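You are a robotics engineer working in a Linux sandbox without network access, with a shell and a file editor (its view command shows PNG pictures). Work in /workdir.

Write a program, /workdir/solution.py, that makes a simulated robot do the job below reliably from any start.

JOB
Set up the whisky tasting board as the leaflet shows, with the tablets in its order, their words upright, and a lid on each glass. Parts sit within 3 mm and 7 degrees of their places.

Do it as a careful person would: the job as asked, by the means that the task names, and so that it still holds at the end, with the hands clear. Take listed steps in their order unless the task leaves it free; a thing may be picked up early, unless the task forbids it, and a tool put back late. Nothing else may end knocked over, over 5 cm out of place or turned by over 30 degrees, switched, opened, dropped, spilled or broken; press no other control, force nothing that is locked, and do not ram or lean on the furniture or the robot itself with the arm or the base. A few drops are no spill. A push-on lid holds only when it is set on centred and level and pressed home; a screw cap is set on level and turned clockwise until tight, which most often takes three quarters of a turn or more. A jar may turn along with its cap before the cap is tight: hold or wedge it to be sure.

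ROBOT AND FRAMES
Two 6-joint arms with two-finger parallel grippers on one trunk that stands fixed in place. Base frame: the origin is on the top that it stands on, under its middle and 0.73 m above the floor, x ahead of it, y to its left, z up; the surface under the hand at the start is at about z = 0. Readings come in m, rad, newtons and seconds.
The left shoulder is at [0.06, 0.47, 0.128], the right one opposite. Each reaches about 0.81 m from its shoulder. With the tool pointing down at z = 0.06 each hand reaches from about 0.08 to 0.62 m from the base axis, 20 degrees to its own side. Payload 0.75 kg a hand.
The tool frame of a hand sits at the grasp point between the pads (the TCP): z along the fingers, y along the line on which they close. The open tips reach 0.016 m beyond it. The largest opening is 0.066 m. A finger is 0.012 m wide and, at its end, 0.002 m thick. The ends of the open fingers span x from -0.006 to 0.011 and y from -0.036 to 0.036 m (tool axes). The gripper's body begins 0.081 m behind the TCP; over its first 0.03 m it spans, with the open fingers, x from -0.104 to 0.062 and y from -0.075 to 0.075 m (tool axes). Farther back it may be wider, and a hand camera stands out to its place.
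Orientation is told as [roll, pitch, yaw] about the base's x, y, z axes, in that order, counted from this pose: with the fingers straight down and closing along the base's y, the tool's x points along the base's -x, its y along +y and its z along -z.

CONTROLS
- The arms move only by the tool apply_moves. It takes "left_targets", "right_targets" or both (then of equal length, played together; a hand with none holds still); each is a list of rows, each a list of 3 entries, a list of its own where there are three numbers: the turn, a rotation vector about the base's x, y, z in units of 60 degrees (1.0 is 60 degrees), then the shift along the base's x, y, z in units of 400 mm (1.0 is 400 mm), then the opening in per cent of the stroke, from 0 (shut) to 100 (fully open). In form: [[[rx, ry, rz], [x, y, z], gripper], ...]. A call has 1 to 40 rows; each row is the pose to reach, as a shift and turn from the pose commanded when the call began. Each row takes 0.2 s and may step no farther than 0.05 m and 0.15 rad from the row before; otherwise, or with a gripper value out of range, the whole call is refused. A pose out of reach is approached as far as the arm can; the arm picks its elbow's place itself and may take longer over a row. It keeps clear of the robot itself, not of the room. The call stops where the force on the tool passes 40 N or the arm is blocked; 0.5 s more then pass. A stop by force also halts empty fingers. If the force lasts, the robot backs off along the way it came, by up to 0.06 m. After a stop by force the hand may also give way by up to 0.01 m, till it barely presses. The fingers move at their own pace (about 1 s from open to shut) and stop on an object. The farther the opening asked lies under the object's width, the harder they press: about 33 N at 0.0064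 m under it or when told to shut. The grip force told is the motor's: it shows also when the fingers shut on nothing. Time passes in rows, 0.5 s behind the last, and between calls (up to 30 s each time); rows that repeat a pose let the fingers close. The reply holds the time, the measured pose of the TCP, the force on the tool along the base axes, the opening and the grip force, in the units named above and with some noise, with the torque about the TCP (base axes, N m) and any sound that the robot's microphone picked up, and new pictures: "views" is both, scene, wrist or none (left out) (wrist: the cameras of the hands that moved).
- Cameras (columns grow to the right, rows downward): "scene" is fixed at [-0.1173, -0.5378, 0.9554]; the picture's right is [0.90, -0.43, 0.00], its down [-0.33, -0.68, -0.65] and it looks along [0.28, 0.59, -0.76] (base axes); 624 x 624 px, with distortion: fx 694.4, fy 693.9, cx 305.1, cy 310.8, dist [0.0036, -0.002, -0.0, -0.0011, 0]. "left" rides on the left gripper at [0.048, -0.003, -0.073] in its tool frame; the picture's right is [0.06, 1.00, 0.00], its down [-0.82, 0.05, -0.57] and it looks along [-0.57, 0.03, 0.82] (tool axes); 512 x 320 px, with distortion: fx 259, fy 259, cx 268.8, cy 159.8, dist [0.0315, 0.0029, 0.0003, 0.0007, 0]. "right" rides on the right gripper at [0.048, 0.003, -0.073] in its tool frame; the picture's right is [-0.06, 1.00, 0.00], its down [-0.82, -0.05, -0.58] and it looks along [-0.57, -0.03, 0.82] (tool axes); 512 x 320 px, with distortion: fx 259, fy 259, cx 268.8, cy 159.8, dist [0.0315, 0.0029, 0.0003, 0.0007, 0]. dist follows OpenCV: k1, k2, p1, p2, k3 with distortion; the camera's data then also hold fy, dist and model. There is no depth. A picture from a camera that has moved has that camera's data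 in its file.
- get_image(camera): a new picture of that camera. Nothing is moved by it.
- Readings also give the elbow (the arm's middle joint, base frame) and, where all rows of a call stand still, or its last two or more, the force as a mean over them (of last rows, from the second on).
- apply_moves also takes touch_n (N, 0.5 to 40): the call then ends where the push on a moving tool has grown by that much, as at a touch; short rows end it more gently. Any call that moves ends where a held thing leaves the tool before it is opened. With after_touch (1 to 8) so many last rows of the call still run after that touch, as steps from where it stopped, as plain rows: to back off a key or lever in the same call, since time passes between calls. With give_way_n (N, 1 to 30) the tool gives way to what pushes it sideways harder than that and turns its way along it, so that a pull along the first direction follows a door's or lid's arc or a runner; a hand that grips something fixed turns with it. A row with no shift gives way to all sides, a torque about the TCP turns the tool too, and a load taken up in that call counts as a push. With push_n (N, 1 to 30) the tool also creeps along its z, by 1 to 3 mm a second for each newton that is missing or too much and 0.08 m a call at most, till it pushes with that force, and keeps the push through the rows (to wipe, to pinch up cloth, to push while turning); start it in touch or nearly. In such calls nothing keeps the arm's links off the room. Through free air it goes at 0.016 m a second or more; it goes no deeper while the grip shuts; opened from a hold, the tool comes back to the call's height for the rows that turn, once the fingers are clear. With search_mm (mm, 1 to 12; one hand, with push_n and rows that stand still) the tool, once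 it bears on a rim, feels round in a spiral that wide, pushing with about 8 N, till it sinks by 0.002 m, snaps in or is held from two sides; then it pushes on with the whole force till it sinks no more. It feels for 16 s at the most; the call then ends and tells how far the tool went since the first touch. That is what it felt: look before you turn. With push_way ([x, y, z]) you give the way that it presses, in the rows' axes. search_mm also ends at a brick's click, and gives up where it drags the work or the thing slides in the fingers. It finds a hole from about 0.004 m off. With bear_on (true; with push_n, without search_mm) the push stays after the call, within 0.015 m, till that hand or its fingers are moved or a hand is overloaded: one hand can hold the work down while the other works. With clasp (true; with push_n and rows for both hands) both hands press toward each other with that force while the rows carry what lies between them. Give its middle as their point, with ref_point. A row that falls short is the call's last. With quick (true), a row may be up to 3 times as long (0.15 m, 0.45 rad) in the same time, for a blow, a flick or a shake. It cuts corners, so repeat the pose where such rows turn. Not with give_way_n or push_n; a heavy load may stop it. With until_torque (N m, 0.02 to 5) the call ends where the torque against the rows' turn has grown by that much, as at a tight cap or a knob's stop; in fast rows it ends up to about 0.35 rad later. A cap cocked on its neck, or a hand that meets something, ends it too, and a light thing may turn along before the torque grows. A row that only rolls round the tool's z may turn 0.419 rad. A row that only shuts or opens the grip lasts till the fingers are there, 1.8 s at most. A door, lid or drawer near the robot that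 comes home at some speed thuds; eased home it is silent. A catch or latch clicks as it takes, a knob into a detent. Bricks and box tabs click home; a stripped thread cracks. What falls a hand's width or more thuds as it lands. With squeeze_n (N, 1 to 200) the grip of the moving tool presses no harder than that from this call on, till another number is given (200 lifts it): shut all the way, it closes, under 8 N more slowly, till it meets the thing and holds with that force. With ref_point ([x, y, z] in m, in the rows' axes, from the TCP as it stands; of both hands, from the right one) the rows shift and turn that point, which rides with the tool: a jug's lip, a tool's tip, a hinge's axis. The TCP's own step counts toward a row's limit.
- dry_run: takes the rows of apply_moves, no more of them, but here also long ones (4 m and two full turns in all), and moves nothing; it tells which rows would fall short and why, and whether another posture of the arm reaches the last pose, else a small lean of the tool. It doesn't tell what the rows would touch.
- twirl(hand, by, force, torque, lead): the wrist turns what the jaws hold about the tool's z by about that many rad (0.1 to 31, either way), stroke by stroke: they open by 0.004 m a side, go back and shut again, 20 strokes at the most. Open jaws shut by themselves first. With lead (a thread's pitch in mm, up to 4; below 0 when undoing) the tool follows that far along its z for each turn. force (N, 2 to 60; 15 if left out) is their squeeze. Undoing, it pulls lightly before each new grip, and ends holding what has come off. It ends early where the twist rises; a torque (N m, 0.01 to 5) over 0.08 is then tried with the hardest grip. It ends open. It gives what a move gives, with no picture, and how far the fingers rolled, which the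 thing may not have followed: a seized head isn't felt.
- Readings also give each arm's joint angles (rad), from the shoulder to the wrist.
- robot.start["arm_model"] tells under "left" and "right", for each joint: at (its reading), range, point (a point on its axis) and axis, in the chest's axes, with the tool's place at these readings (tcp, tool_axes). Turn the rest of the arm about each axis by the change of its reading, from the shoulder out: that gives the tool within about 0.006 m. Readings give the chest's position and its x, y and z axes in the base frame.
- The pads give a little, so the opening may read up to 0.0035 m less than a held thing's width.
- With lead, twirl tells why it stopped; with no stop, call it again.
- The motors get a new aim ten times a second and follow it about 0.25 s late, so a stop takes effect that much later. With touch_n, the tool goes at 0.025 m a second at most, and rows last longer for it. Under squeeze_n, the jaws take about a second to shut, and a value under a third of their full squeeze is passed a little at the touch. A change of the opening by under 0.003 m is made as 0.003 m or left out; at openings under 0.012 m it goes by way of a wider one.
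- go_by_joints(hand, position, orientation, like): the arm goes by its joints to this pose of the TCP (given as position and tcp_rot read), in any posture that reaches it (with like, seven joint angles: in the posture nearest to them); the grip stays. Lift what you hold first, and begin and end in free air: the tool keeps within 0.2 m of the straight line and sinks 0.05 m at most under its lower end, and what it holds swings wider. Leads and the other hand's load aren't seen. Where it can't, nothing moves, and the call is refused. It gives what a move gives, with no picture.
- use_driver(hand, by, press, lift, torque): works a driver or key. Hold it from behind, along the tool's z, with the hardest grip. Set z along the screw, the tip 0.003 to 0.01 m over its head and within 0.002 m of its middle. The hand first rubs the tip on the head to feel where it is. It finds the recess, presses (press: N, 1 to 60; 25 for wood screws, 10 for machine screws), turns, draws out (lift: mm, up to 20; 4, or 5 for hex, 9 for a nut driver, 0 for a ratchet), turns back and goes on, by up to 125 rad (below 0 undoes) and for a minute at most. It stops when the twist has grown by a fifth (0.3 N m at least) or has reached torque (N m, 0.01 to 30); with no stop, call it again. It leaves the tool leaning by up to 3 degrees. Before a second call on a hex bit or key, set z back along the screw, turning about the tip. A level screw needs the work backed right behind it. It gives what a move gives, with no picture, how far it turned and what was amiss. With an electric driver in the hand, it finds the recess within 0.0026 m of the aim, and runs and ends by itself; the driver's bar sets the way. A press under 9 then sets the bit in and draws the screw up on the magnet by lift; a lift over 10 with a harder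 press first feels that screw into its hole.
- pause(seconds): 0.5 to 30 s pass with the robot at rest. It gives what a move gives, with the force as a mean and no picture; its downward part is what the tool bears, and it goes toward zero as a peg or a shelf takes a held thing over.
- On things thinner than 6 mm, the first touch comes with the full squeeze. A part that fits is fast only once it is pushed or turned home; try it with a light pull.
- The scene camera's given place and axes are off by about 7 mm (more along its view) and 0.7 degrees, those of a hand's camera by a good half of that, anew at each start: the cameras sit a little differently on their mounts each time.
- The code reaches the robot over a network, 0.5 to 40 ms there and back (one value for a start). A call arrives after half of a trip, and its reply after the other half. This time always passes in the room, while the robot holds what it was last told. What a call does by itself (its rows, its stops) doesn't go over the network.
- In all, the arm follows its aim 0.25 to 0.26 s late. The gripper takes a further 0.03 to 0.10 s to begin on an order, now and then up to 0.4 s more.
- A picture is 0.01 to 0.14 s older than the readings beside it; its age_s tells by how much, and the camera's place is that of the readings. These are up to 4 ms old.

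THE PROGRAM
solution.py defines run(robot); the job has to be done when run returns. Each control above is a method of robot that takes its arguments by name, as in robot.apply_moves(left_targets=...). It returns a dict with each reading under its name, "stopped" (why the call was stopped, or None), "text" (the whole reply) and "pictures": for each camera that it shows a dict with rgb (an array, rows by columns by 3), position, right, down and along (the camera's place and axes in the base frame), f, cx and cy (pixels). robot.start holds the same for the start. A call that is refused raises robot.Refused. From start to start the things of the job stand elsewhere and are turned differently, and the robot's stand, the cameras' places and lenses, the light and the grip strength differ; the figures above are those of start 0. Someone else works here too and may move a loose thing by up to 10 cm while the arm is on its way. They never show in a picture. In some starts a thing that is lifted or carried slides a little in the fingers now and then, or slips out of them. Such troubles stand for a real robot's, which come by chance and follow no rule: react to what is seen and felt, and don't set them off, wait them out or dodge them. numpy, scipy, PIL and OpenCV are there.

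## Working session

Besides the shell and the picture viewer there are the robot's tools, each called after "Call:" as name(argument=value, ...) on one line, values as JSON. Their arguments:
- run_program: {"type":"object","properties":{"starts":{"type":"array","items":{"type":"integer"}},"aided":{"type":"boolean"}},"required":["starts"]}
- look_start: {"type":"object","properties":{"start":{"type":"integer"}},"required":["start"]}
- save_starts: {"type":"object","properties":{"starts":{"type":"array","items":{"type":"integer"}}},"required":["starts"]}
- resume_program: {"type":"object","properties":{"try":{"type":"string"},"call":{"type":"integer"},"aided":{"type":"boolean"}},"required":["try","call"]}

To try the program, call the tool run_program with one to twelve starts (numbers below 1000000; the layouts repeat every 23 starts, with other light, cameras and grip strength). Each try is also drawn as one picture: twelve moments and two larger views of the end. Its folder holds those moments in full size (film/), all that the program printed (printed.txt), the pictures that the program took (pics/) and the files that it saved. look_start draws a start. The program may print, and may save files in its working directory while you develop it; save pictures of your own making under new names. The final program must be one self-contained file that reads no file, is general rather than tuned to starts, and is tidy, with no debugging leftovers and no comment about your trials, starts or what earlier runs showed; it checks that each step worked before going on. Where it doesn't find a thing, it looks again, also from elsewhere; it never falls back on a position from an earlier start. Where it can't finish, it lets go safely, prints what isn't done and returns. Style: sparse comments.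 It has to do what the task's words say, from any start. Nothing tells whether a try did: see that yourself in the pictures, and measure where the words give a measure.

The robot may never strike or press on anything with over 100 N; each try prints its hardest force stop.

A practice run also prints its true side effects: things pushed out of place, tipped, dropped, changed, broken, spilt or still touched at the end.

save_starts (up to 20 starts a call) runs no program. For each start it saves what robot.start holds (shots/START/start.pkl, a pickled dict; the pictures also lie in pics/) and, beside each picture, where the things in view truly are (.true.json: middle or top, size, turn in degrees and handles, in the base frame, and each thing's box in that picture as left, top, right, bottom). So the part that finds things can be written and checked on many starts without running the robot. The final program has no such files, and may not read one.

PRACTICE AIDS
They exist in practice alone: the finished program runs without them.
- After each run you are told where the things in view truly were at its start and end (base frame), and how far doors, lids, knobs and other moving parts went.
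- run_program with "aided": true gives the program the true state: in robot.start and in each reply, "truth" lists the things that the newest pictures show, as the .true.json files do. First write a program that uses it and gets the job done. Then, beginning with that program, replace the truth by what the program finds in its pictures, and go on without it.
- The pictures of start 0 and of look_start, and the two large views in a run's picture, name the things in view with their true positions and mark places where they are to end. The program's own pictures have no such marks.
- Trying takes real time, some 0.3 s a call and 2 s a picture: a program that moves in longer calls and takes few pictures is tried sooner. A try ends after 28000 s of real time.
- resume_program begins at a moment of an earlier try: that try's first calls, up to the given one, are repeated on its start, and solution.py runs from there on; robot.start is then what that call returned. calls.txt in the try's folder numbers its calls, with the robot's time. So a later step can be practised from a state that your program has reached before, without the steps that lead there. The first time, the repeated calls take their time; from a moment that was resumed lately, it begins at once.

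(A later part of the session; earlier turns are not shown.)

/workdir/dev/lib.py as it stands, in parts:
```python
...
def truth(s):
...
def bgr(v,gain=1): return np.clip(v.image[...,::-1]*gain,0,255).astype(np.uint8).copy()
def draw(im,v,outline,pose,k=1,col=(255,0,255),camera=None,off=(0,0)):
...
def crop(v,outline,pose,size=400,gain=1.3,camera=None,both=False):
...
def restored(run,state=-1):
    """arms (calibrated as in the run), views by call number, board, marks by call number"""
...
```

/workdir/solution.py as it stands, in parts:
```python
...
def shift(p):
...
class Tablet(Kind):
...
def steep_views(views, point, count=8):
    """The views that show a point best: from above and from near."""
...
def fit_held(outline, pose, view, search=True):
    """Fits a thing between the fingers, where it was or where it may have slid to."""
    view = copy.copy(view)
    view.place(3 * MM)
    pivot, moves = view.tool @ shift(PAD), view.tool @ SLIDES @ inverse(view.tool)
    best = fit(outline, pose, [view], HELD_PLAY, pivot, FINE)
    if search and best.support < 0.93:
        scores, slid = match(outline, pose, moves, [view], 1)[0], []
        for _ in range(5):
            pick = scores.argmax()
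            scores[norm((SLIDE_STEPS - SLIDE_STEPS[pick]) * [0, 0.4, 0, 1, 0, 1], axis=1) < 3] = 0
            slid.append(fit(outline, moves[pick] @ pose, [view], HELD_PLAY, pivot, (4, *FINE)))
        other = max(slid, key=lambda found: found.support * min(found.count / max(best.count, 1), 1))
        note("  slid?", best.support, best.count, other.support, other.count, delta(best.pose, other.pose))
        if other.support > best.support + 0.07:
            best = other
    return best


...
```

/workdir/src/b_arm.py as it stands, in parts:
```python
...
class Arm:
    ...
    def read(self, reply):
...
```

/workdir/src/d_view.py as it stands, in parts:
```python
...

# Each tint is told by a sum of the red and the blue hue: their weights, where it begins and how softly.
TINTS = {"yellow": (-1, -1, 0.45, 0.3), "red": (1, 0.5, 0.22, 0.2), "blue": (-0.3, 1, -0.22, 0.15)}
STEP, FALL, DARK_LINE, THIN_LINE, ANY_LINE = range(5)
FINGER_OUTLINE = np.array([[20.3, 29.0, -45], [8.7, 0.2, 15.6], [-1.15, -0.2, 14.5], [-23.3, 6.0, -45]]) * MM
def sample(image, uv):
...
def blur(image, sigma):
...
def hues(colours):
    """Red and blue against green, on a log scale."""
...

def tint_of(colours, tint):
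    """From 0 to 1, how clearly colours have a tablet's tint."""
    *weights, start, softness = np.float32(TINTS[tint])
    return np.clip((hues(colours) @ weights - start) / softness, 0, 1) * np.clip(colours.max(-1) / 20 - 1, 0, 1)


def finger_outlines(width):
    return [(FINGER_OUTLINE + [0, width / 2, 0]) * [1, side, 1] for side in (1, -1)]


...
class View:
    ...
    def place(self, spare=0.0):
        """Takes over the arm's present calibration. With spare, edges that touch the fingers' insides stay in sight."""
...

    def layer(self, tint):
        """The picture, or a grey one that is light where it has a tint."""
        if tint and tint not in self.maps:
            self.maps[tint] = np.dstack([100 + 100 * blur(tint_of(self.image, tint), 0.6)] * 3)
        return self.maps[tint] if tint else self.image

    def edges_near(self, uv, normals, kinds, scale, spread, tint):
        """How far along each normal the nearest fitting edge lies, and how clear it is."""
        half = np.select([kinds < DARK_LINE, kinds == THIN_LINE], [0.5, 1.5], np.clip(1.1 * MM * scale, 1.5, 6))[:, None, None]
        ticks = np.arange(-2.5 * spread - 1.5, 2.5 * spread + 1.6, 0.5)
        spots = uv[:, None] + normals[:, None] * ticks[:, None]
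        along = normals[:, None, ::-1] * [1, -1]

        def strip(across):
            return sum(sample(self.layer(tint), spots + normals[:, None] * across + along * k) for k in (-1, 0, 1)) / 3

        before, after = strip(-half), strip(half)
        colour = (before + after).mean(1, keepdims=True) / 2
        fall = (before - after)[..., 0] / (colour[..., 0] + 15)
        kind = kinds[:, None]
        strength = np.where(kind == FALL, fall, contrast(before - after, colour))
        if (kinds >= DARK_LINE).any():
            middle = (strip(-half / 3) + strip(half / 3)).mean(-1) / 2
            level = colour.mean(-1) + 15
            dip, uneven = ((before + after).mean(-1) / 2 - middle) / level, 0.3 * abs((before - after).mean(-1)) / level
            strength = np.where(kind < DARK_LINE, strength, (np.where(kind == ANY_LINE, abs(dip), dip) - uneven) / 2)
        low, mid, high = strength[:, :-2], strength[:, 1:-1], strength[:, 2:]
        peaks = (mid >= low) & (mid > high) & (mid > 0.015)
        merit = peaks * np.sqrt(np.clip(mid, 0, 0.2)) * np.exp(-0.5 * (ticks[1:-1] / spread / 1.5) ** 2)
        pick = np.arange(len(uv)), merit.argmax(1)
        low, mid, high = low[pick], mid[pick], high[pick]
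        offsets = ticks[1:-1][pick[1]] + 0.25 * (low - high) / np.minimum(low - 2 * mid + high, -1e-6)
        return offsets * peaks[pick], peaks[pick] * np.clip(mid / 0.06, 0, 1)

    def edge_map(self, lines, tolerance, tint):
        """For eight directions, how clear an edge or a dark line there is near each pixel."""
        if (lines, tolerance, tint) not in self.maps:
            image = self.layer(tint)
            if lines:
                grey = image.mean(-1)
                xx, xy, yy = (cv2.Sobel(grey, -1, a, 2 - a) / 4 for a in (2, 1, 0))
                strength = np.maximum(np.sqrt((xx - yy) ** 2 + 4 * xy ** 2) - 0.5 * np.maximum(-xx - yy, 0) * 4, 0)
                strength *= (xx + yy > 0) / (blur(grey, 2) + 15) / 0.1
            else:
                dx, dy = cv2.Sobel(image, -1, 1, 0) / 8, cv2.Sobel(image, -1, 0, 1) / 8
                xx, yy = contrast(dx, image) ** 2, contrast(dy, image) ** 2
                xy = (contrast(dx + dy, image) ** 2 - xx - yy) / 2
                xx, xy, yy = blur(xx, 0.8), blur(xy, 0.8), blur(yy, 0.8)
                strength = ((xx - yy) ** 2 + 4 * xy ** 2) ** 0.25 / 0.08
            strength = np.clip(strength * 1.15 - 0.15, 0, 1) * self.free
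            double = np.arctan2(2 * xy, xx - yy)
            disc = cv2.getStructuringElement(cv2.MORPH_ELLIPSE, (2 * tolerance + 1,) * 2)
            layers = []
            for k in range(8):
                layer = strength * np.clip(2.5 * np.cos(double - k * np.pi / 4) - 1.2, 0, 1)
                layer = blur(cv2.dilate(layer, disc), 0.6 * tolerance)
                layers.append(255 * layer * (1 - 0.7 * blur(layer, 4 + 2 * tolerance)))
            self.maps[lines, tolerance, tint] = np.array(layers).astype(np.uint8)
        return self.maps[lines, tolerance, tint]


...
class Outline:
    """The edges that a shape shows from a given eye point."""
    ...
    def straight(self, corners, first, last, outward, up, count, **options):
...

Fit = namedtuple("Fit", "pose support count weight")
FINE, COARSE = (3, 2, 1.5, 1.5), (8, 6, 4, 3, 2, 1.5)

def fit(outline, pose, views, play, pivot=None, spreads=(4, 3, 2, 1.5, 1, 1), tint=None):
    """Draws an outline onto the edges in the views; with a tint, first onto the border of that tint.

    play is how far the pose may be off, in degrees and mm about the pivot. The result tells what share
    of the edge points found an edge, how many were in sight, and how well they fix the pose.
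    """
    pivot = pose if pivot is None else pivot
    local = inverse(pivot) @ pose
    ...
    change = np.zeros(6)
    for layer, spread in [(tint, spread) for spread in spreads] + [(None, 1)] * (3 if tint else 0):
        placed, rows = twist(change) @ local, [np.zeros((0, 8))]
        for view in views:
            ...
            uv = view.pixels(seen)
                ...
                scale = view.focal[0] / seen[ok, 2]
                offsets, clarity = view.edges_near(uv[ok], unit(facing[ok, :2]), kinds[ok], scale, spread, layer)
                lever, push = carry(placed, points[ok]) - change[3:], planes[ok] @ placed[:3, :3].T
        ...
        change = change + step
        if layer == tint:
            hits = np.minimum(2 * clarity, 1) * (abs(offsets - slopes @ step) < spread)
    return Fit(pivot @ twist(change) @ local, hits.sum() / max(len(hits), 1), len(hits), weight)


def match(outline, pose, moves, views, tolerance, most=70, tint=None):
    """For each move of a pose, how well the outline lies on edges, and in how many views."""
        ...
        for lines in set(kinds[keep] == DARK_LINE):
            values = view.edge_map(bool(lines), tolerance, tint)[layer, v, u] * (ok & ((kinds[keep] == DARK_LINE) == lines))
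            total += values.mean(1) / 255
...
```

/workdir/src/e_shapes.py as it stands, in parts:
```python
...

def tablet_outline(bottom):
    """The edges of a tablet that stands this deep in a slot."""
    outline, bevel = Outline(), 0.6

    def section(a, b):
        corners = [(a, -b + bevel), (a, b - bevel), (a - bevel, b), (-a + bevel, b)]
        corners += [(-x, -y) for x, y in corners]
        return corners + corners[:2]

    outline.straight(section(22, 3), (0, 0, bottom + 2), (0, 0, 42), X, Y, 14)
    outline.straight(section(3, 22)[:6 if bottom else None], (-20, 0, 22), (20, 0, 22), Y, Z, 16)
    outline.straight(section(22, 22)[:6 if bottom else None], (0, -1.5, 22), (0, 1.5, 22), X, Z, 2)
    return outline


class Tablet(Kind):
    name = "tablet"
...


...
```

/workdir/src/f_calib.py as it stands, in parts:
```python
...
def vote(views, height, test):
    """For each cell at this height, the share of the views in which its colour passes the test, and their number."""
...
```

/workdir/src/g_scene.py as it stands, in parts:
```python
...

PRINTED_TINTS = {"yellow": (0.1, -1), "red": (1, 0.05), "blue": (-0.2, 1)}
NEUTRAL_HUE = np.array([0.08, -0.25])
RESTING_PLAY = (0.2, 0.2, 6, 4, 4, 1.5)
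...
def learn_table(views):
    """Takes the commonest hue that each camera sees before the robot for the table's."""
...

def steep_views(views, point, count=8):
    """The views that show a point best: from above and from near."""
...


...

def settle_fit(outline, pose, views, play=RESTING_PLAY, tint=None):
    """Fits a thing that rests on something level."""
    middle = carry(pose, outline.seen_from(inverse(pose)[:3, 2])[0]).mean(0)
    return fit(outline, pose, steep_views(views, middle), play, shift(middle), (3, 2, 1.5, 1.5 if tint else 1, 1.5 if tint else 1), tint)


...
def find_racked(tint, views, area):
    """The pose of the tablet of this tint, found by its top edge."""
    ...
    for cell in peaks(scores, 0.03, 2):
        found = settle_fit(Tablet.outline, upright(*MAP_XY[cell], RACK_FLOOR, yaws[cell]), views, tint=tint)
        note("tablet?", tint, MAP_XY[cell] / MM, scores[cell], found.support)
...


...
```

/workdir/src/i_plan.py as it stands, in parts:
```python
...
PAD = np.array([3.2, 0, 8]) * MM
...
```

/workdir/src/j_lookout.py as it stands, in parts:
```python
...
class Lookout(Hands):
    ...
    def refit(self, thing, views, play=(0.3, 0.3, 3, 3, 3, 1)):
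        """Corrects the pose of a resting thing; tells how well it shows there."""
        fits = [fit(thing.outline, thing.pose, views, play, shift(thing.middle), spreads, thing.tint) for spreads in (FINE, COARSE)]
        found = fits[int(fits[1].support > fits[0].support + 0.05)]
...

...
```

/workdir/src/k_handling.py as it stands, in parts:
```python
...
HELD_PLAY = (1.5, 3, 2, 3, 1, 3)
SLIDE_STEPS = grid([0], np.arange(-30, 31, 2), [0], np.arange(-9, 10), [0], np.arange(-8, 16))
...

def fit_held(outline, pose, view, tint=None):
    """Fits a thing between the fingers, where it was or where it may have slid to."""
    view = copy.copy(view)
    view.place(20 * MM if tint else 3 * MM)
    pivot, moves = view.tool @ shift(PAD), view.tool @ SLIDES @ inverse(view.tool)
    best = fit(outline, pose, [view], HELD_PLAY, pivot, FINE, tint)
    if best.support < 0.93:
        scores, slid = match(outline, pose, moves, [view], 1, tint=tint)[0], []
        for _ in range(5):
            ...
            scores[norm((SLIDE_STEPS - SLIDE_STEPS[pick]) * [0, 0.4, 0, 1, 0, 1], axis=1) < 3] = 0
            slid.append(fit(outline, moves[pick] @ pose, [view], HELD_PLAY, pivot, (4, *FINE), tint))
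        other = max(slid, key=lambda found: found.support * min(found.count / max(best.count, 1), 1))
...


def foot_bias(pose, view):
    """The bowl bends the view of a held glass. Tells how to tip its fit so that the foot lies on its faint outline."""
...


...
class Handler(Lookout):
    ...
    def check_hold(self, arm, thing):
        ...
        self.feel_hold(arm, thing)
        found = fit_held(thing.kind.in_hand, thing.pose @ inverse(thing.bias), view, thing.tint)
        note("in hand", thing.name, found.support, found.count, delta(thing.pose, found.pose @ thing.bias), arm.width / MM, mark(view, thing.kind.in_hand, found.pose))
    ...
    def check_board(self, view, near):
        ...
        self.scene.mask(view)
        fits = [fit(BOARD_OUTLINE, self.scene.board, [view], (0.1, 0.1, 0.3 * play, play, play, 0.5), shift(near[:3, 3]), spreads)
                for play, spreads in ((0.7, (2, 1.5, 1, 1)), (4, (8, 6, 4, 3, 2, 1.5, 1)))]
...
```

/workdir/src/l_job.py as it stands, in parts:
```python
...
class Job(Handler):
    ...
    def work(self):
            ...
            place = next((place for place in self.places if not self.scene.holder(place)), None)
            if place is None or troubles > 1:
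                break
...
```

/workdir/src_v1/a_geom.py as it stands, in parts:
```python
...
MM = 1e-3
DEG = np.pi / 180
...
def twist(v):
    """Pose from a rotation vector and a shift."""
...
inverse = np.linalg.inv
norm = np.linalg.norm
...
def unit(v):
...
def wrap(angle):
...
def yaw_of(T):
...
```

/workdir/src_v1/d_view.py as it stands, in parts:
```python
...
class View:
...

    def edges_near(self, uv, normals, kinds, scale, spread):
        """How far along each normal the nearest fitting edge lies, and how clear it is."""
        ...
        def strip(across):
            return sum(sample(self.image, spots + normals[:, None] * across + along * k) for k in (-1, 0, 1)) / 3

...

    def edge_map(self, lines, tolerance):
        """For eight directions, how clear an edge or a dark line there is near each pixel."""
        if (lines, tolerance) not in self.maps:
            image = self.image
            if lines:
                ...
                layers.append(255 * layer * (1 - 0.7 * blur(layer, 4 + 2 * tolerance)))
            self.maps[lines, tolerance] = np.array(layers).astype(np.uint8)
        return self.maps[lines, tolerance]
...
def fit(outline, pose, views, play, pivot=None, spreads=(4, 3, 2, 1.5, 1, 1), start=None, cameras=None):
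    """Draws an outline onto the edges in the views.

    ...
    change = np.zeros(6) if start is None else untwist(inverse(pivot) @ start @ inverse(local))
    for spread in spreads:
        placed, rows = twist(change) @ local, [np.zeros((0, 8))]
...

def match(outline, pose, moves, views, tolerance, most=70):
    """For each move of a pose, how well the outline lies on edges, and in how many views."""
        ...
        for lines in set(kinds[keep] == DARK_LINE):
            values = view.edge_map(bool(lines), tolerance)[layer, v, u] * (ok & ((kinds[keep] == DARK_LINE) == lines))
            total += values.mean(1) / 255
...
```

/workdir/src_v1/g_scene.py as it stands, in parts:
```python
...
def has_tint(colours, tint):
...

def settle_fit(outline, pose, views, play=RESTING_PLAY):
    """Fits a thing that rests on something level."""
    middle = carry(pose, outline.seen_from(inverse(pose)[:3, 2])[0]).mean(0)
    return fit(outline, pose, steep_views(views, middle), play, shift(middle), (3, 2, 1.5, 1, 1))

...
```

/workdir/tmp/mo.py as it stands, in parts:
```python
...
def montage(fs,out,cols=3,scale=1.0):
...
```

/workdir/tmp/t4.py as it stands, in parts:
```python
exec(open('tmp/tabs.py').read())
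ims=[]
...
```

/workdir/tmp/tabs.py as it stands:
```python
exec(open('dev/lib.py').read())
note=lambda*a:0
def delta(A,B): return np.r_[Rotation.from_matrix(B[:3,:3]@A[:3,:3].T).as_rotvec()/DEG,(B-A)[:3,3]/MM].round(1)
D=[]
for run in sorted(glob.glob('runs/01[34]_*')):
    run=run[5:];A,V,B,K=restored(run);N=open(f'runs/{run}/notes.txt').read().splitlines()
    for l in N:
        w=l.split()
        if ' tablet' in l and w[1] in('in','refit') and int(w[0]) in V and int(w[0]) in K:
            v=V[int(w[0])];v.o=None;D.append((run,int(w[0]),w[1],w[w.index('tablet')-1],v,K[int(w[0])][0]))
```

```bash
cd /workdir && cp -r src src_v2 && python3 - <<'E'
import re
def sub(f,a,b,n=1):
    s=open(f).read();assert s.count(a)>=1,(f,a);open(f,'w').write(s.replace(a,b))
f='src/d_view.py'
sub(f,'''    def layer(self, tint):
        """The picture, or a grey one that is light where it has a tint."""
        if tint and tint not in self.maps:
            self.maps[tint] = np.dstack([100 + 100 * blur(tint_of(self.image, tint), 0.6)] * 3)
        return self.maps[tint] if tint else self.image

''','')
sub(f,'kinds, scale, spread, tint):','kinds, scale, spread):')
sub(f,'sample(self.layer(tint), spots','sample(self.image, spots')
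sub(f,'def edge_map(self, lines, tolerance, tint):','def edge_map(self, lines, tolerance):')
sub(f,'(lines, tolerance, tint) not in','(lines, tolerance) not in')
sub(f,'image = self.layer(tint)','image = self.image')
sub(f,'[lines, tolerance, tint]','[lines, tolerance]')
sub(f,', spreads=(4, 3, 2, 1.5, 1, 1), tint=None):',', spreads=(4, 3, 2, 1.5, 1, 1)):')
sub(f,'Draws an outline onto the edges in the views; with a tint, first onto the border of that tint.','Draws an outline onto the edges in the views.')
sub(f,'for layer, spread in [(tint, spread) for spread in spreads] + [(None, 1)] * (3 if tint else 0):','for spread in spreads:')
sub(f,'scale, spread, layer)','scale, spread)')
sub(f,'''        if layer == tint:
            hits = np''','''    hits = np''')
sub(f,'most=70, tint=None):','most=70):')
sub(f,'bool(lines), tolerance, tint)','bool(lines), tolerance)')
f='src/g_scene.py'
sub(f,'play=RESTING_PLAY, tint=None):','play=RESTING_PLAY):')
sub(f,'(3, 2, 1.5, 1.5 if tint else 1, 1.5 if tint else 1), tint)','(3, 2, 1.5, 1, 1))')
sub(f,'views, tint=tint)','views, RESTING_PLAY[:5] + (0.05,))')
sub('src/j_lookout.py','spreads, thing.tint)','spreads)')
f='src/k_handling.py'
sub(f,'view, tint=None):','view):')
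sub(f,'20 * MM if tint else 3 * MM','3 * MM')
sub(f,'pivot, FINE, tint)','pivot, FINE)')
sub(f,', 1, tint=tint)',', 1)')
sub(f,'(4, *FINE), tint)','(4, *FINE))')
sub(f,'view, thing.tint)','view)')
sub('src/l_job.py','troubles > 1:','troubles > 5:')
E
cat > tmp/r1.py <<'E'
exec(open('dev/lib.py').read())
def delta(A,B): return np.r_[Rotation.from_matrix(B[:3,:3]@A[:3,:3].T).as_rotvec()/DEG,(B-A)[:3,3]/MM].round(1)
for run in sorted(glob.glob('runs/01[34]_*')):
    run=run[5:];A,V,B,K=restored(run,0);k=int(run[9:]);N=open(f'runs/{run}/notes.txt').read().splitlines();n=int([l for l in N if 'STATE' in l][0].split()[0])
    W=[v for i,v in V.items() if i<=n];learn_table(W);counts=vote(W,0.,is_table)[1];print(run)
    for t in TINTS:
        P=find_racked(t,W,counts>1);tr=[x for x in truth(k) if x['name']==t+' tablet'][0]
        for p in P: print('    ',(p[:3,3]-tr['centre'])/MM+[0,0,22],round(wrap(2*(yaw_of(p)-tr['yaw']*DEG))/2/DEG,1))
E
python3 tmp/r1.py
```

```text
013_start18
tablet? yellow [222. 271.] 0.4028169 0.92
     [6.49 1.29 0.02] -0.1
tablet? red [222. 202.] 0.60825366 0.92
     [6.51 1.26 0.02] -0.3
tablet? blue [219. 340.] 0.7731514 0.94
     [6.43 1.14 0.  ] -0.0
013_start3
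tablet? yellow [219. 268.] 0.3136397 0.88
     [5.24 0.25 0.02] -1.0
tablet? red [219. 199.] 0.46201146 0.92
     [ 4.77 -0.04 -0.01] -0.9
tablet? blue [219. 340.] 0.7581106 0.89
     [ 5.9  -0.03 -0.  ] 0.0
013_start9
tablet? yellow [264. 319.] 0.4539522 0.84
     [0.72 1.61 0.  ] 0.9
tablet? red [264. 250.] 0.5111064 0.97
     [ 0.87  1.71 -0.01] 0.7
tablet? blue [264. 391.] 0.7297602 0.94
     [ 1.24  1.64 -0.01] -0.3
014_start48
tablet? yellow [264. 268.] 0.2870831 0.88
tablet? yellow [ 330. -266.] 0.22981447 0.39
tablet? red [264. 199.] 0.5138557 0.95
     [ 0.61 -0.87  0.02] 0.6
tablet? blue [264. 340.] 0.76556313 0.95
     [ 1.42 -0.6   0.02] -0.1
014_start50
tablet? yellow [213. 268.] 0.3356614 0.65
     [-0.12  0.46 -0.  ] -9.9
tablet? red [210. 199.] 0.52725744 0.92
     [-2.97  0.97  0.  ] -0.0
tablet? blue [210. 340.] 0.8169768 0.94
     [-3.14  0.99 -0.01] 0.6
014_start51
tablet? yellow [270. 316.] 0.35536993 0.90
     [ 4.94 -2.99  0.01] -1.3
tablet? red [267. 244.] 0.47356427 0.95
     [ 4.9  -2.92  0.  ] -1.3
tablet? blue [270. 385.] 0.75313294 0.94
     [ 6.29 -2.64 -0.01] -1.1
014_start52
tablet? yellow [210. 271.] 0.33348048 0.92
     [-5.11  1.41  0.  ] -0.3
tablet? red [210. 202.] 0.60595566 0.95
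     [-4.57  1.5   0.01] -0.2
tablet? blue [207. 340.] 0.7402757 0.94
     [-5.6   1.64 -0.01] 0.8
014_start53
tablet? yellow [213. 316.] 0.3844518 0.55
tablet? yellow [ 255. -203.] 0.27907744 0.31
tablet? red [210. 247.] 0.532324 0.92
     [-3.6  -2.03  0.  ] -0.3
tablet? blue [210. 388.] 0.8009452 0.95
     [-3.46 -1.95 -0.01] 0.4
014_start54
tablet? yellow [270. 316.] 0.36936766 0.87
     [ 5.81 -2.96  0.  ] -1.5
tablet? red [270. 247.] 0.5362316 0.94
     [ 5.09 -2.93  0.01] -1.3
tablet? blue [270. 388.] 0.74878085 0.92
     [ 6.96 -3.09  0.01] -1.4
```

```bash
cd /workdir && sed -n 990,1004p solution.py; grep -h "tablet? yellow" runs/01[234]*/notes.txt; cat > tmp/r2.py <<'E'
exec(open('dev/lib.py').read())
ims=[]
for run in ['014_start48','014_start50','014_start53']:
    A,V,B,K=restored(run,0);k=int(run[9:]);N=open(f'runs/{run}/notes.txt').read().splitlines();n=int([l for l in N if 'STATE' in l][0].split()[0])
    W=[v for i,v in V.items() if i<=n];learn_table(W);counts=vote(W,0.,is_table)[1];print(run)
    r=find_racked('red',W,counts>1)[0];p=shift([0,.07,0])@r
    for v in steep_views(W,p[:3,3]+Z*.03): ims.append(crop(v,Tablet.outline,p,200,1.2))
montage(ims,'tmp/a.png',8)
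E
python3 tmp/r2.py
```

```text
def is_table(view, colours):
    return norm(hues(colours) - view.arm.table_hue, axis=-1) < 0.13


def is_paper(view, colours):
    red, blue = np.moveaxis(hues(colours) - view.arm.table_hue, -1, 0)
    return (blue > 0.08) & (red < 0.25) & (colours[..., 1] > 110)


def has_tint(colours, tint):
    cast = hues(colours) - NEUTRAL_HUE
    return (cast @ unit(np.array(TINTS[tint])) > np.maximum(0.22, 0.92 * norm(cast, axis=-1))) & (colours.max(-1) > 45)


69 tablet? yellow [219. 271.] 0.6181133 0.95
68 tablet? yellow [219. 271.] 0.5292933 0.94
249 tablet? yellow [411. 127.] 0.3790298 0.49
249 tablet? yellow [351. 184.] 0.33258653 0.36
290 tablet? yellow [261. 295.] 0.34141466 0.40
290 tablet? yellow [ 255. -254.] 0.26488292 0.47
329 tablet? yellow [ 285. -191.] 0.31817585 0.45
329 tablet? yellow [423.  46.] 0.298566 0.32
343 tablet? yellow [402. 262.] 0.28243706 0.24
343 tablet? yellow [252. 292.] 0.27532437 0.32
382 tablet? yellow [255. 334.] 0.33433676 0.30
382 tablet? yellow [ 288. -266.] 0.30612037 0.47
422 tablet? yellow [261. 292.] 0.27106428 0.38
422 tablet? yellow [357. 232.] 0.2411981 0.22
436 tablet? yellow [408. 202.] 0.3904698 0.39
436 tablet? yellow [408. 115.] 0.31310642 0.33
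475 tablet? yellow [423. 184.] 0.3261072 0.43
475 tablet? yellow [426. 133.] 0.30145863 0.39
514 tablet? yellow [ 264. -185.] 0.30074996 0.40
514 tablet? yellow [252. 355.] 0.2809024 0.37
528 tablet? yellow [396. 187.] 0.32957017 0.42
528 tablet? yellow [408. 121.] 0.28521708 0.31
569 tablet? yellow [525.   1.] 0.24569377 0.57
569 tablet? yellow [ 291. -194.] 0.23910256 0.36
609 tablet? yellow [ 276. -185.] 0.2845818 0.54
609 tablet? yellow [ 279. -269.] 0.25687715 0.51
69 tablet? yellow [216. 268.] 0.6078681 0.87
218 tablet? yellow [351. 307.] 0.40803388 0.49
218 tablet? yellow [369. 280.] 0.3069458 0.72
68 tablet? yellow [264. 322.] 0.59559894 0.86
244 tablet? yellow [342. 220.] 0.32517526 0.34
244 tablet? yellow [360. 379.] 0.314255 0.38
284 tablet? yellow [372. 394.] 0.42265257 0.45
284 tablet? yellow [ 324. -218.] 0.30099097 0.63
69 tablet? yellow [219. 271.] 0.60850453 0.95
68 tablet? yellow [219. 271.] 0.55581915 0.90
68 tablet? yellow [264. 322.] 0.6463713 0.82
68 tablet? yellow [267. 271.] 0.5094911 0.77
69 tablet? yellow [210. 271.] 0.5742864 0.89
69 tablet? yellow [270. 319.] 0.58542496 0.89
70 tablet? yellow [207. 271.] 0.59521484 0.93
68 tablet? yellow [210. 319.] 0.6831442 0.92
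67 tablet? yellow [270. 316.] 0.7012908 0.87
014_start48
tablet? red [264. 199.] 0.5138557 0.95
014_start50
tablet? red [210. 199.] 0.52725744 0.92
014_start53
tablet? red [210. 247.] 0.532324 0.92
```

View /workdir/tmp/a.png

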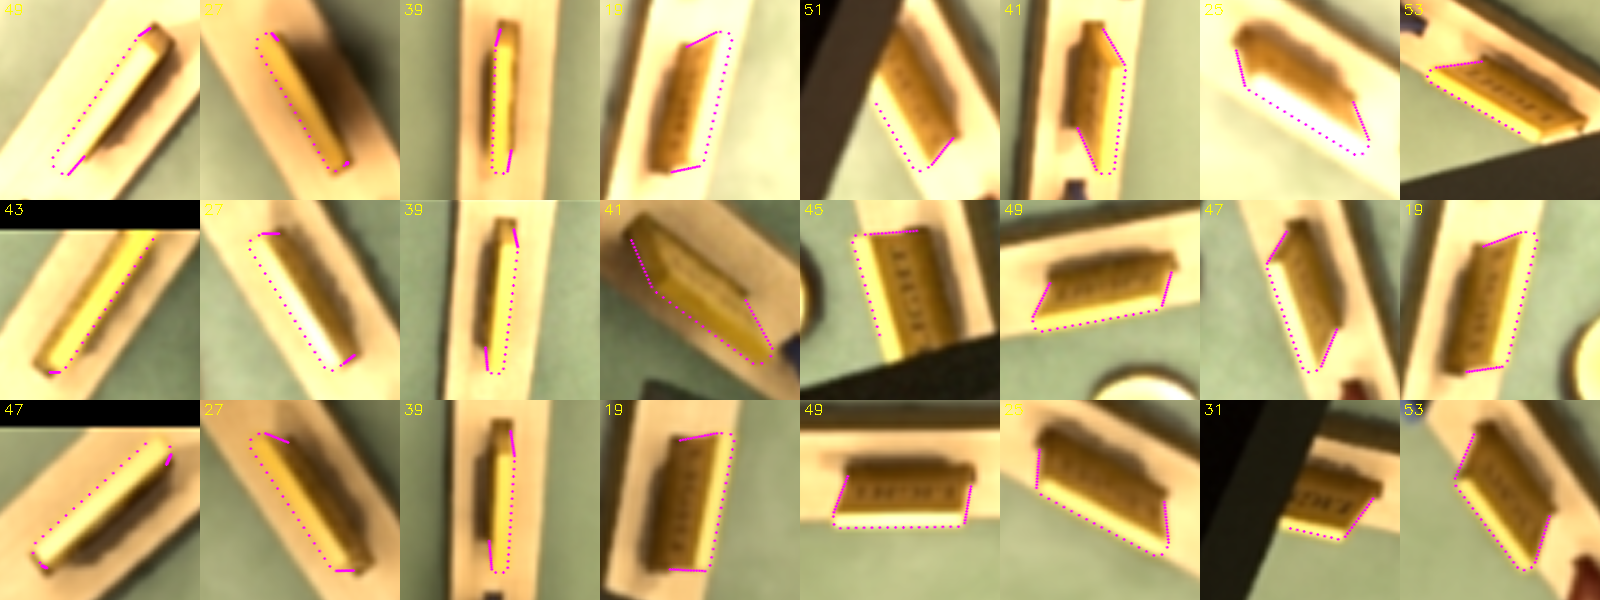

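```bash
cd /workdir && python3 - <<'E'
def sub(f,a,b,n=1):
    s=open(f).read();assert s.count(a)>=1,(f,a);open(f,'w').write(s.replace(a,b))
f='src/d_view.py'
s=open(f).read()
i=s.index('# Each tint is told');j=s.index('STEP, FALL')
s=s[:i]+s[j:]
i=s.index('def tint_of');j=s.index('def finger_outlines')
s=s[:i]+s[j:]
open(f,'w').write(s)
f='src/g_scene.py'
sub(f,'PRINTED_TINTS','TINTS')
sub(f,'def steep_views','''def has_tint(colours, tint):
    cast = hues(colours) - NEUTRAL_HUE
    return (cast @ unit(np.array(TINTS[tint])) > np.maximum(0.22, 0.92 * norm(cast, axis=-1))) & (colours.max(-1) > 45)


def steep_views''')
sub(f,'tint_of(colours','has_tint(colours')
f='src/e_shapes.py'
s=open(f).read()
i=s.index('def tablet_outline');j=s.index('class Tablet')
s=s[:i]+'''def tablet_outline(bottom):
    """The edges of a tablet that stands this deep in a slot."""
    def section(a, b):
        return (np.array([(1, -1), (1, 1), (-1, 1), (-1, -1), (1, -1), (1, 1)]) * [a - 0.2, b - 0.2]).tolist()

    outline = Outline().straight(section(22, 3), (0, 0, bottom + 2), (0, 0, 42), X, Y, 14)
    for corners, run, outward, count in ((section(3, 22), 20 * X, Y, 16), (section(22, 22), 1.5 * Y, X, 2)):
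        outline.straight(corners[:4], 22 * Z - run, 22 * Z + run, outward, Z, count, inner=True)
        if not bottom:
            outline.straight(corners[2:], 22 * Z - run, 22 * Z + run, outward, Z, count)
    return outline


'''+s[j:]
open(f,'w').write(s)
E
sed -i 's/,v,t)/,v)/g' tmp/t3.py tmp/t4.py; python3 tmp/r1.py | grep -v "tablet? [rb]" | paste - - - - - | cut -c1-200; python3 tmp/t3.py
```

```text
013_start18	tablet? yellow [219. 271.] 0.60850453 0.93	     [6.38 1.27 0.04] -0.2	     [6.45 1.16 0.03] -0.1	     [6.34 1.03 0.02] -0.3
013_start3	tablet? yellow [219. 271.] 0.55581915 0.90	     [5.31 0.31 0.01] -0.9	     [ 4.73 -0.2  -0.02] -0.8	     [ 5.87 -0.   -0.01] -0.2
013_start9	tablet? yellow [264. 322.] 0.6463713 0.86	     [0.67 1.54 0.01] 0.0	     [0.86 1.7  0.  ] 0.5	     [ 1.09  1.45 -0.  ] -0.2
014_start48	tablet? yellow [267. 271.] 0.5094911 0.86	     [ 0.59 -1.14  0.03] -0.2	     [ 0.44 -0.99  0.03] 0.2	     [ 1.3  -0.7   0.03] -0.3
014_start50	tablet? yellow [210. 271.] 0.5742864 0.93	     [-3.07  0.97  0.02] -0.3	     [-3.04  0.93  0.01] 0.0	     [-3.22  1.01 -0.01] 0.5
014_start51	tablet? yellow [270. 319.] 0.58542496 0.91	     [ 4.98 -3.04  0.03] -1.3	     [ 4.7  -2.92  0.01] -0.9	     [ 6.17 -2.78 -0.  ] -0.8
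014_start52	tablet? yellow [207. 271.] 0.59521484 0.93	     [-5.21  1.38  0.01] 0.2	     [-4.65  1.53  0.01] 0.1	     [-5.59  1.58 -0.01] 0.6
014_start53	tablet? yellow [210. 319.] 0.6831442 0.95	     [-3.57 -1.91  0.  ] -0.5	     [-3.68 -2.11  0.  ] -0.2	     [-3.5  -1.94 -0.01] 0.2
014_start54	tablet? yellow [270. 316.] 0.7012908 0.88	     [ 5.61 -2.91  0.02] -0.8	     [ 4.99 -3.04  0.03] -1.4	     [ 6.75 -3.2   0.01] -1.3
013_start18 124 red 0.95 66 [ 0.6  3.   0.2 -0.8  0.4 -2.9] [0.02 0.14 0.01]
013_start18 126 red 1.00 65 [ 0.4  0.8  0.1  0.1  0.  -1.1] [0.02 1.13 0.78]
013_start18 134 red 1.00 65 [ 0.3  0.7  0.   0.1  0.  -1. ] [22.64  0.01  0.03]
013_start18 197 blue 1.00 63 [ 0.2  0.8  0.1  0.2 -0.  -1.3] [0.02 1.35 0.02]
013_start18 206 blue 0.98 63 [ 0.4  0.9  0.2  0.1  0.  -1.4] [1.73 1.25 1.96]
013_start3 104 yellow 0.98 64 [-0.1  0.   0.1 -0.  -0.1 -0.1] [0.05 1.47 0.01]
013_start3 110 yellow 1.00 64 [-0.   0.   0.2  0.  -0.  -0.2] [1.6  0.02 0.06]
013_start3 145 red 0.98 63 [ 0.3  0.5  0.2  0.1  0.  -0.6] [0.03 0.81 0.79]
013_start3 147 red 1.00 62 [ 0.1  0.3 -0.   0.1  0.  -0.3] [0.02 1.79 0.01]
013_start3 154 red 1.00 62 [ 0.   0.3  0.   0.1 -0.  -0.3] [0.03 0.02 0.96]
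013_start3 186 blue 1.00 66 [-0.2  0.7 -0.   0.1 -0.  -1.1] [0.08 0.03 3.39]
013_start3 194 blue 1.00 66 [-0.1  0.7 -0.   0.1 -0.  -1.1] [0.02 2.16 0.01]
013_start9 132 red 0.95 65 [ 0.3  0.5  0.3  0.1 -0.  -0.6] [2.11 2.05 0.01]
013_start9 161 red 0.97 68 [ 0.3  0.2  0.3 -0.   0.  -0.2] [0.04 0.96 1.11]
013_start9 168 red 0.97 68 [-0.1  0.3 -0.2  0.   0.  -0.3] [ 1.71  0.34 19.73]
013_start9 212 blue 1.00 63 [-0.2  0.4 -0.   0.  -0.1 -0.4] [0.01 2.65 0.01]
014_start48 85 yellow 0.92 64 [-0.3  6.7  0.8 -1.5 -0.2  1.9] [0.28 1.21 0.24]
014_start48 87 yellow 0.98 64 [ 1.2  4.7  0.3 -0.9  0.1  1.6] [0.03 0.03 0.  ]
014_start48 91 yellow 1.00 64 [ 0.7  4.8  0.1 -1.1  0.   1.8] [0.   0.06 0.07]
014_start48 125 red 1.00 64 [ 0.3  0.4  0.3  0.1 -0.  -0.5] [0.02 1.55 0.02]
014_start48 127 red 1.00 64 [ 0.1  0.3  0.2  0.1 -0.1 -0.4] [1.34 0.02 1.64]
014_start48 131 red 1.00 66 [ 0.3  0.2  0.3  0.1 -0.1 -0.4] [1.98 1.02 0.03]
014_start48 167 blue 0.99 68 [ 0.1  0.2  0.2 -0.  -0.  -0.1] [1.61 2.78 2.55]
014_start50 84 yellow 0.97 67 [ 0.2 -0.   0.3 -0.1  0.   0.1] [2.24 0.02 1.18]
014_start50 91 yellow 0.94 65 [ 0.2  0.  -0.  -0.1  0.   0.1] [2.17 0.08 1.74]
014_start50 120 red 1.00 64 [ 0.4  0.5  0.3  0.2 -0.1 -0.7] [0.06 1.42 3.21]
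014_start50 127 red 1.00 66 [ 0.2  0.3  0.2  0.  -0.1 -0.3] [2.05 1.56 0.03]
014_start50 159 blue 1.00 62 [ 0.3  0.6  0.2  0.1  0.  -0.7] [1.33 0.   0.01]
014_start50 166 blue 1.00 62 [ 0.1  0.5  0.   0.  -0.1 -0.7] [0.02 2.4  1.58]
014_start51 82 yellow 1.00 66 [ 0.1  0.1  0.1  0.  -0.  -0.1] [3.82 1.07 1.46]
014_start51 121 red 0.98 66 [ 0.3  0.4  0.   0.1 -0.  -0.5] [0.   0.04 1.4 ]
014_start51 128 red 1.00 66 [ 0.   0.2  0.3  0.  -0.1 -0.2] [1.35 1.48 0.01]
014_start51 158 blue 0.97 66 [ 0.2  0.2  0.3  0.1 -0.  -0.3] [0.01 1.78 1.48]
014_start51 160 blue 1.00 66 [ 0.2  0.1  0.3  0.  -0.1 -0.2] [0.03 0.01 1.36]
014_start51 169 blue 1.00 66 [-0.1  0.1  0.2 -0.  -0.1 -0.1] [0.6  1.64 0.02]
014_start52 133 red 1.00 63 [ 0.3  0.7 -0.1 -0.   0.  -0.2] [1.49 1.44 0.03]
014_start52 162 blue 1.00 65 [-0.3  0.7  0.1  0.2 -0.1 -1.3] [23.64  2.38  2.33]
014_start52 176 blue 0.98 65 [ 0.3  0.8  0.2  0.1 -0.1 -1.2] [ 1.55  2.43 16.86]
014_start53 88 yellow 1.00 65 [-0.   0.2  0.1 -0.  -0.  -0.1] [0.06 0.03 1.2 ]
014_start53 121 red 1.00 64 [ 0.   0.2 -0.   0.   0.  -0.2] [0.05 0.04 1.61]
014_start53 123 red 1.00 64 [-0.2  0.5  0.   0.2 -0.1 -0.7] [1.52 0.11 0.02]
014_start53 131 red 0.98 64 [ 0.2  0.5  0.3  0.1 -0.1 -0.5] [1.5  0.03 0.09]
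014_start53 166 blue 1.00 63 [ 0.1  0.2  0.1  0.  -0.  -0.2] [1.93 0.   0.  ]
014_start53 172 blue 1.00 64 [-0.1  0.2  0.1  0.  -0.1 -0.2] [0.01 0.02 1.91]
014_start54 123 red 1.00 66 [ 0.1  0.2  0.2  0.1 -0.  -0.3] [2.88 0.01 2.41]
014_start54 163 blue 1.00 67 [-0.1 -0.2 -0.  -0.  -0.1  0. ] [3.63 0.05 0.03]
85 [0.92 0.98 1.  ] [ 0.04  1.92 18.18 23.64] [ 0.11  0.49  0.13 -0.01 -0.03 -0.33] [0.23 1.04 0.15 0.25 0.07 0.61]
```

```bash
cd /workdir && cat > tmp/t6.py <<'E'
exec(open('tmp/tabs.py').read())
rng=np.random.default_rng(0);ims=[]
for run,i,what,t,v,pose in D:
    if what=='in':
        f=fit_held(Tablet.in_hand,pose,v);G1=inverse(v.tool)@f.pose
        for _ in range(3):
            s=rng.choice([.2,.5,1]);d=np.array([0,rng.uniform(-15,15)*DEG,0,rng.uniform(-4,4)*MM,0,rng.uniform(-8,3)*MM])*s
            g=fit_held(Tablet.in_hand,v.tool@shift(PAD)@twist(d)@shift(-PAD)@G1,v);e=norm((g.pose-f.pose)[:2,3])/MM
            if e>2.2 and len(ims)<12:
                z=np.s_[50:210,160:380];k=1.8;off=np.array([160,50]);a=cv2.resize(bgr(v,1.3)[z],None,fx=k,fy=k,interpolation=cv2.INTER_CUBIC);w=copy.copy(v);w.place(.003)
                draw(a,w,Tablet.in_hand,f.pose,k,(0,255,0),off=off);draw(a,w,Tablet.in_hand,g.pose,k,off=off);cv2.putText(a,'%s %d %.1f %.2f %.2f'%(run[9:],i,e,f.support,g.support),(3,14),0,.5,(0,255,255));ims.append(a);print(delta(f.pose,g.pose));break
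montage(ims,'tmp/a.png',4)
E
python3 tmp/t6.py
```

```text
[  2.6 -19.6  -0.3  22.5   2.4 -15.7]
[ 0.6 -8.1  0.4  7.5 -0.  -2.7]
[-1.3 -5.5 -0.5  2.2 -0.4 -5.8]
[-0.   4.9  0.  -2.5 -0.2 -1.9]
[ 0.9  6.1 -0.1 -2.6  0.3 -2.8]
[-1.  -5.6  0.   2.2 -0.4 -5.2]
[ 2.6  7.2  0.3 -2.   0.9 -3.7]
[ 1.4  6.9 -0.6 -2.2  0.5 -3.2]
[ 1.3  8.6  0.9 -3.7  0.7 -2.6]
[ 2.1  5.6 -0.  -2.7  1.1 -2. ]
[ 3.6 11.6  0.1 -4.7  1.2 -7. ]
[ 1.9  4.7  0.1 -2.2  0.7 -3. ]
```

View /workdir/tmp/a.png

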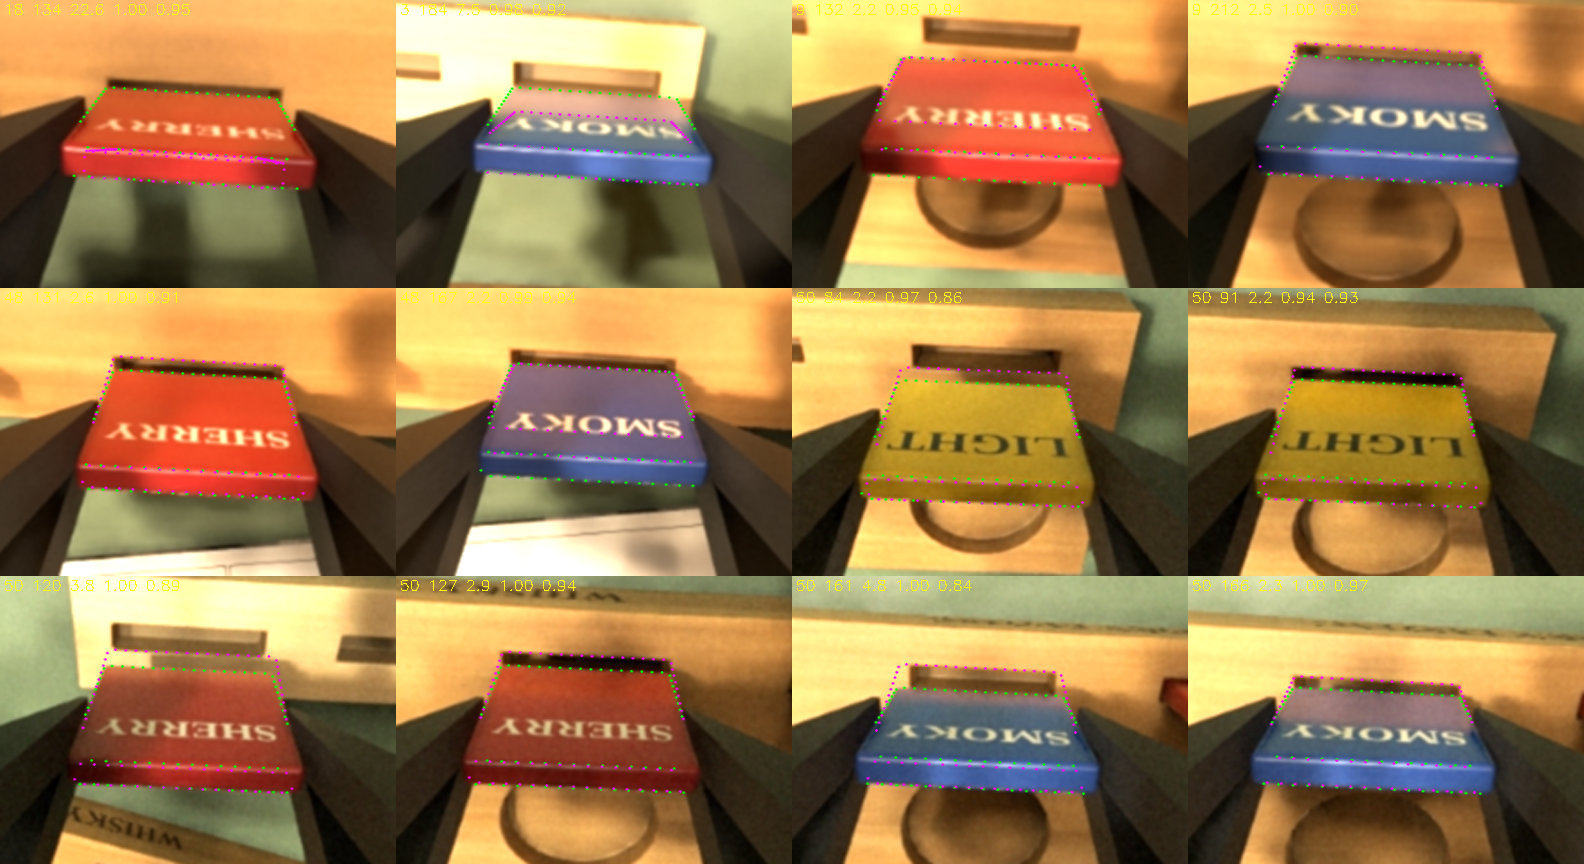

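```bash
cd /workdir && python3 - <<'E'
def sub(f,a,b,n=1):
    s=open(f).read();assert s.count(a)>=1,(f,a);open(f,'w').write(s.replace(a,b))
f='src/d_view.py'
sub(f,'Fit = namedtuple("Fit", "pose support count weight")','Fit = namedtuple("Fit", "pose support closeness count weight")')
sub(f,'''    hits = np.minimum(2 * clarity, 1) * (abs(offsets - slopes @ step) < spread)
    return Fit(pivot @ twist(change) @ local, hits.sum() / max(len(hits), 1), len(hits), weight)''',
'''    misses, shares = abs(offsets - slopes @ step), np.minimum(2 * clarity, 1) / max(len(rows), 1)
    return Fit(pivot @ twist(change) @ local, shares @ (misses < spread), shares @ np.exp(-misses ** 2), len(rows), weight)''')
sub(f,'of the edge points found an edge, how many were in sight, and how well they fix the pose.','of the edge points found an edge, how closely, how many were in sight, and how well they fix the pose.')
f='src/k_handling.py'
s=open(f).read()
i=s.index('    best = fit(outline, pose, [view], HELD_PLAY');j=s.index('def foot_bias')
s=s[:i]+'''    best = fit(outline, pose, [view], HELD_PLAY, pivot, FINE)
    scores, slid = match(outline, pose, moves, [view], 1)[0], []
    for _ in range(8):
        pick = scores.argmax()
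        scores[norm((SLIDE_STEPS - SLIDE_STEPS[pick]) * [0, 0.5, 0, 1, 0, 1], axis=1) < 3] = 0
        slid.append(fit(outline, moves[pick] @ pose, [view], HELD_PLAY, pivot, FINE))
    other = max(slid, key=lambda found: found.closeness * min(found.count / max(best.count, 1), 1))
    note("  slid?", best.closeness, best.count, other.closeness, other.count, delta(best.pose, other.pose))
    return other if other.closeness > best.closeness + 0.04 else best


'''+s[j:]
open(f,'w').write(s)
E
time python3 tmp/t3.py
```

```text
013_start18 124 red 0.95 66 [ 0.6  3.   0.2 -0.8  0.4 -2.9] [1.08 0.14 0.01]
013_start18 134 red 1.00 65 [ 0.3  0.7  0.   0.1  0.  -1. ] [10.37  0.02  0.01]
013_start18 195 blue 1.00 63 [ 0.   0.7  0.1  0.1 -0.  -1.1] [0.01 0.03 1.86]
013_start18 206 blue 0.98 63 [ 0.4  0.9  0.2  0.1  0.  -1.4] [1.73 1.37 1.26]
013_start3 145 red 0.98 63 [ 0.3  0.5  0.2  0.1  0.  -0.6] [0.03 0.77 0.81]
013_start3 154 red 1.00 62 [ 0.   0.3  0.   0.1 -0.  -0.3] [0.03 0.02 0.96]
013_start3 186 blue 1.00 66 [-0.2  0.7 -0.   0.1 -0.  -1.1] [0.03 0.04 4.83]
013_start3 194 blue 1.00 66 [-0.1  0.7 -0.   0.1 -0.  -1.1] [0.02 2.16 0.01]
013_start9 161 red 0.97 68 [ 0.3  0.2  0.3 -0.   0.  -0.2] [0.02 0.96 0.98]
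014_start48 85 yellow 0.98 62 [-0.1  5.9 -0.3 -1.6  0.   2.2] [0.11 0.01 0.05]
014_start48 87 yellow 1.00 65 [ 1.   4.7  0.1 -1.   0.1  1.8] [0.05 0.07 0.07]
014_start48 91 yellow 1.00 64 [ 0.7  4.7  0.1 -1.1  0.   1.8] [0.01 0.02 0.08]
014_start48 131 red 1.00 66 [ 0.3  0.2  0.3  0.1 -0.1 -0.4] [1.56 1.88 0.03]
014_start48 160 blue 1.00 69 [ 0.2 -0.  -0.1 -0.   0.   0. ] [2.34 0.06 0.04]
014_start48 167 blue 0.99 68 [ 0.1  0.2  0.2 -0.  -0.  -0.1] [1.61 2.37 0.77]
014_start50 84 yellow 0.97 67 [ 0.2 -0.   0.3 -0.1  0.   0.1] [2.24 0.02 1.18]
014_start50 91 yellow 0.94 65 [ 0.2  0.  -0.  -0.1  0.   0.1] [0.28 0.08 2.05]
014_start50 127 red 1.00 66 [ 0.2  0.3  0.2  0.  -0.1 -0.3] [1.73 1.66 0.03]
014_start51 82 yellow 1.00 66 [ 0.1  0.1  0.1  0.  -0.  -0.1] [0.13 3.23 2.9 ]
014_start51 121 red 0.98 66 [ 0.3  0.4  0.   0.1 -0.  -0.5] [0.   0.04 1.36]
014_start51 128 red 1.00 66 [ 0.   0.2  0.3  0.  -0.1 -0.2] [0.01 1.49 0.01]
014_start51 158 blue 0.97 66 [ 0.2  0.2  0.3  0.1 -0.  -0.3] [0.01 0.09 4.49]
014_start51 169 blue 1.00 66 [-0.1  0.1  0.2 -0.  -0.1 -0.1] [0.06 1.51 0.05]
014_start52 84 yellow 0.98 64 [ 0.2  0.2  0.2  0.   0.  -0.3] [0.05 0.01 1.38]
014_start52 162 blue 1.00 65 [-0.3  0.7  0.1  0.2 -0.1 -1.3] [17.15  0.07  2.45]
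014_start52 176 blue 0.98 65 [ 0.3  0.8  0.2  0.1 -0.1 -1.2] [ 1.49  0.03 23.16]
014_start53 121 red 1.00 64 [ 0.   0.2 -0.   0.   0.  -0.2] [1.14 0.06 1.32]
014_start53 131 red 0.98 64 [ 0.2  0.5  0.3  0.1 -0.1 -0.5] [1.43 0.03 0.09]
014_start53 164 blue 0.98 62 [ 0.1  0.2  0.1  0.1 -0.  -0.3] [2.08 0.04 0.08]
014_start54 163 blue 1.00 67 [-0.1 -0.2 -0.  -0.  -0.1  0. ] [3.63 0.05 0.03]
85 [0.94 0.98 1.  ] [ 0.03  1.41  7.38 23.16] [ 0.11  0.48  0.12 -0.   -0.03 -0.34] [0.22 0.98 0.14 0.27 0.08 0.64]
real	0m52.747s
user	0m49.083s
sys	0m1.002s
```

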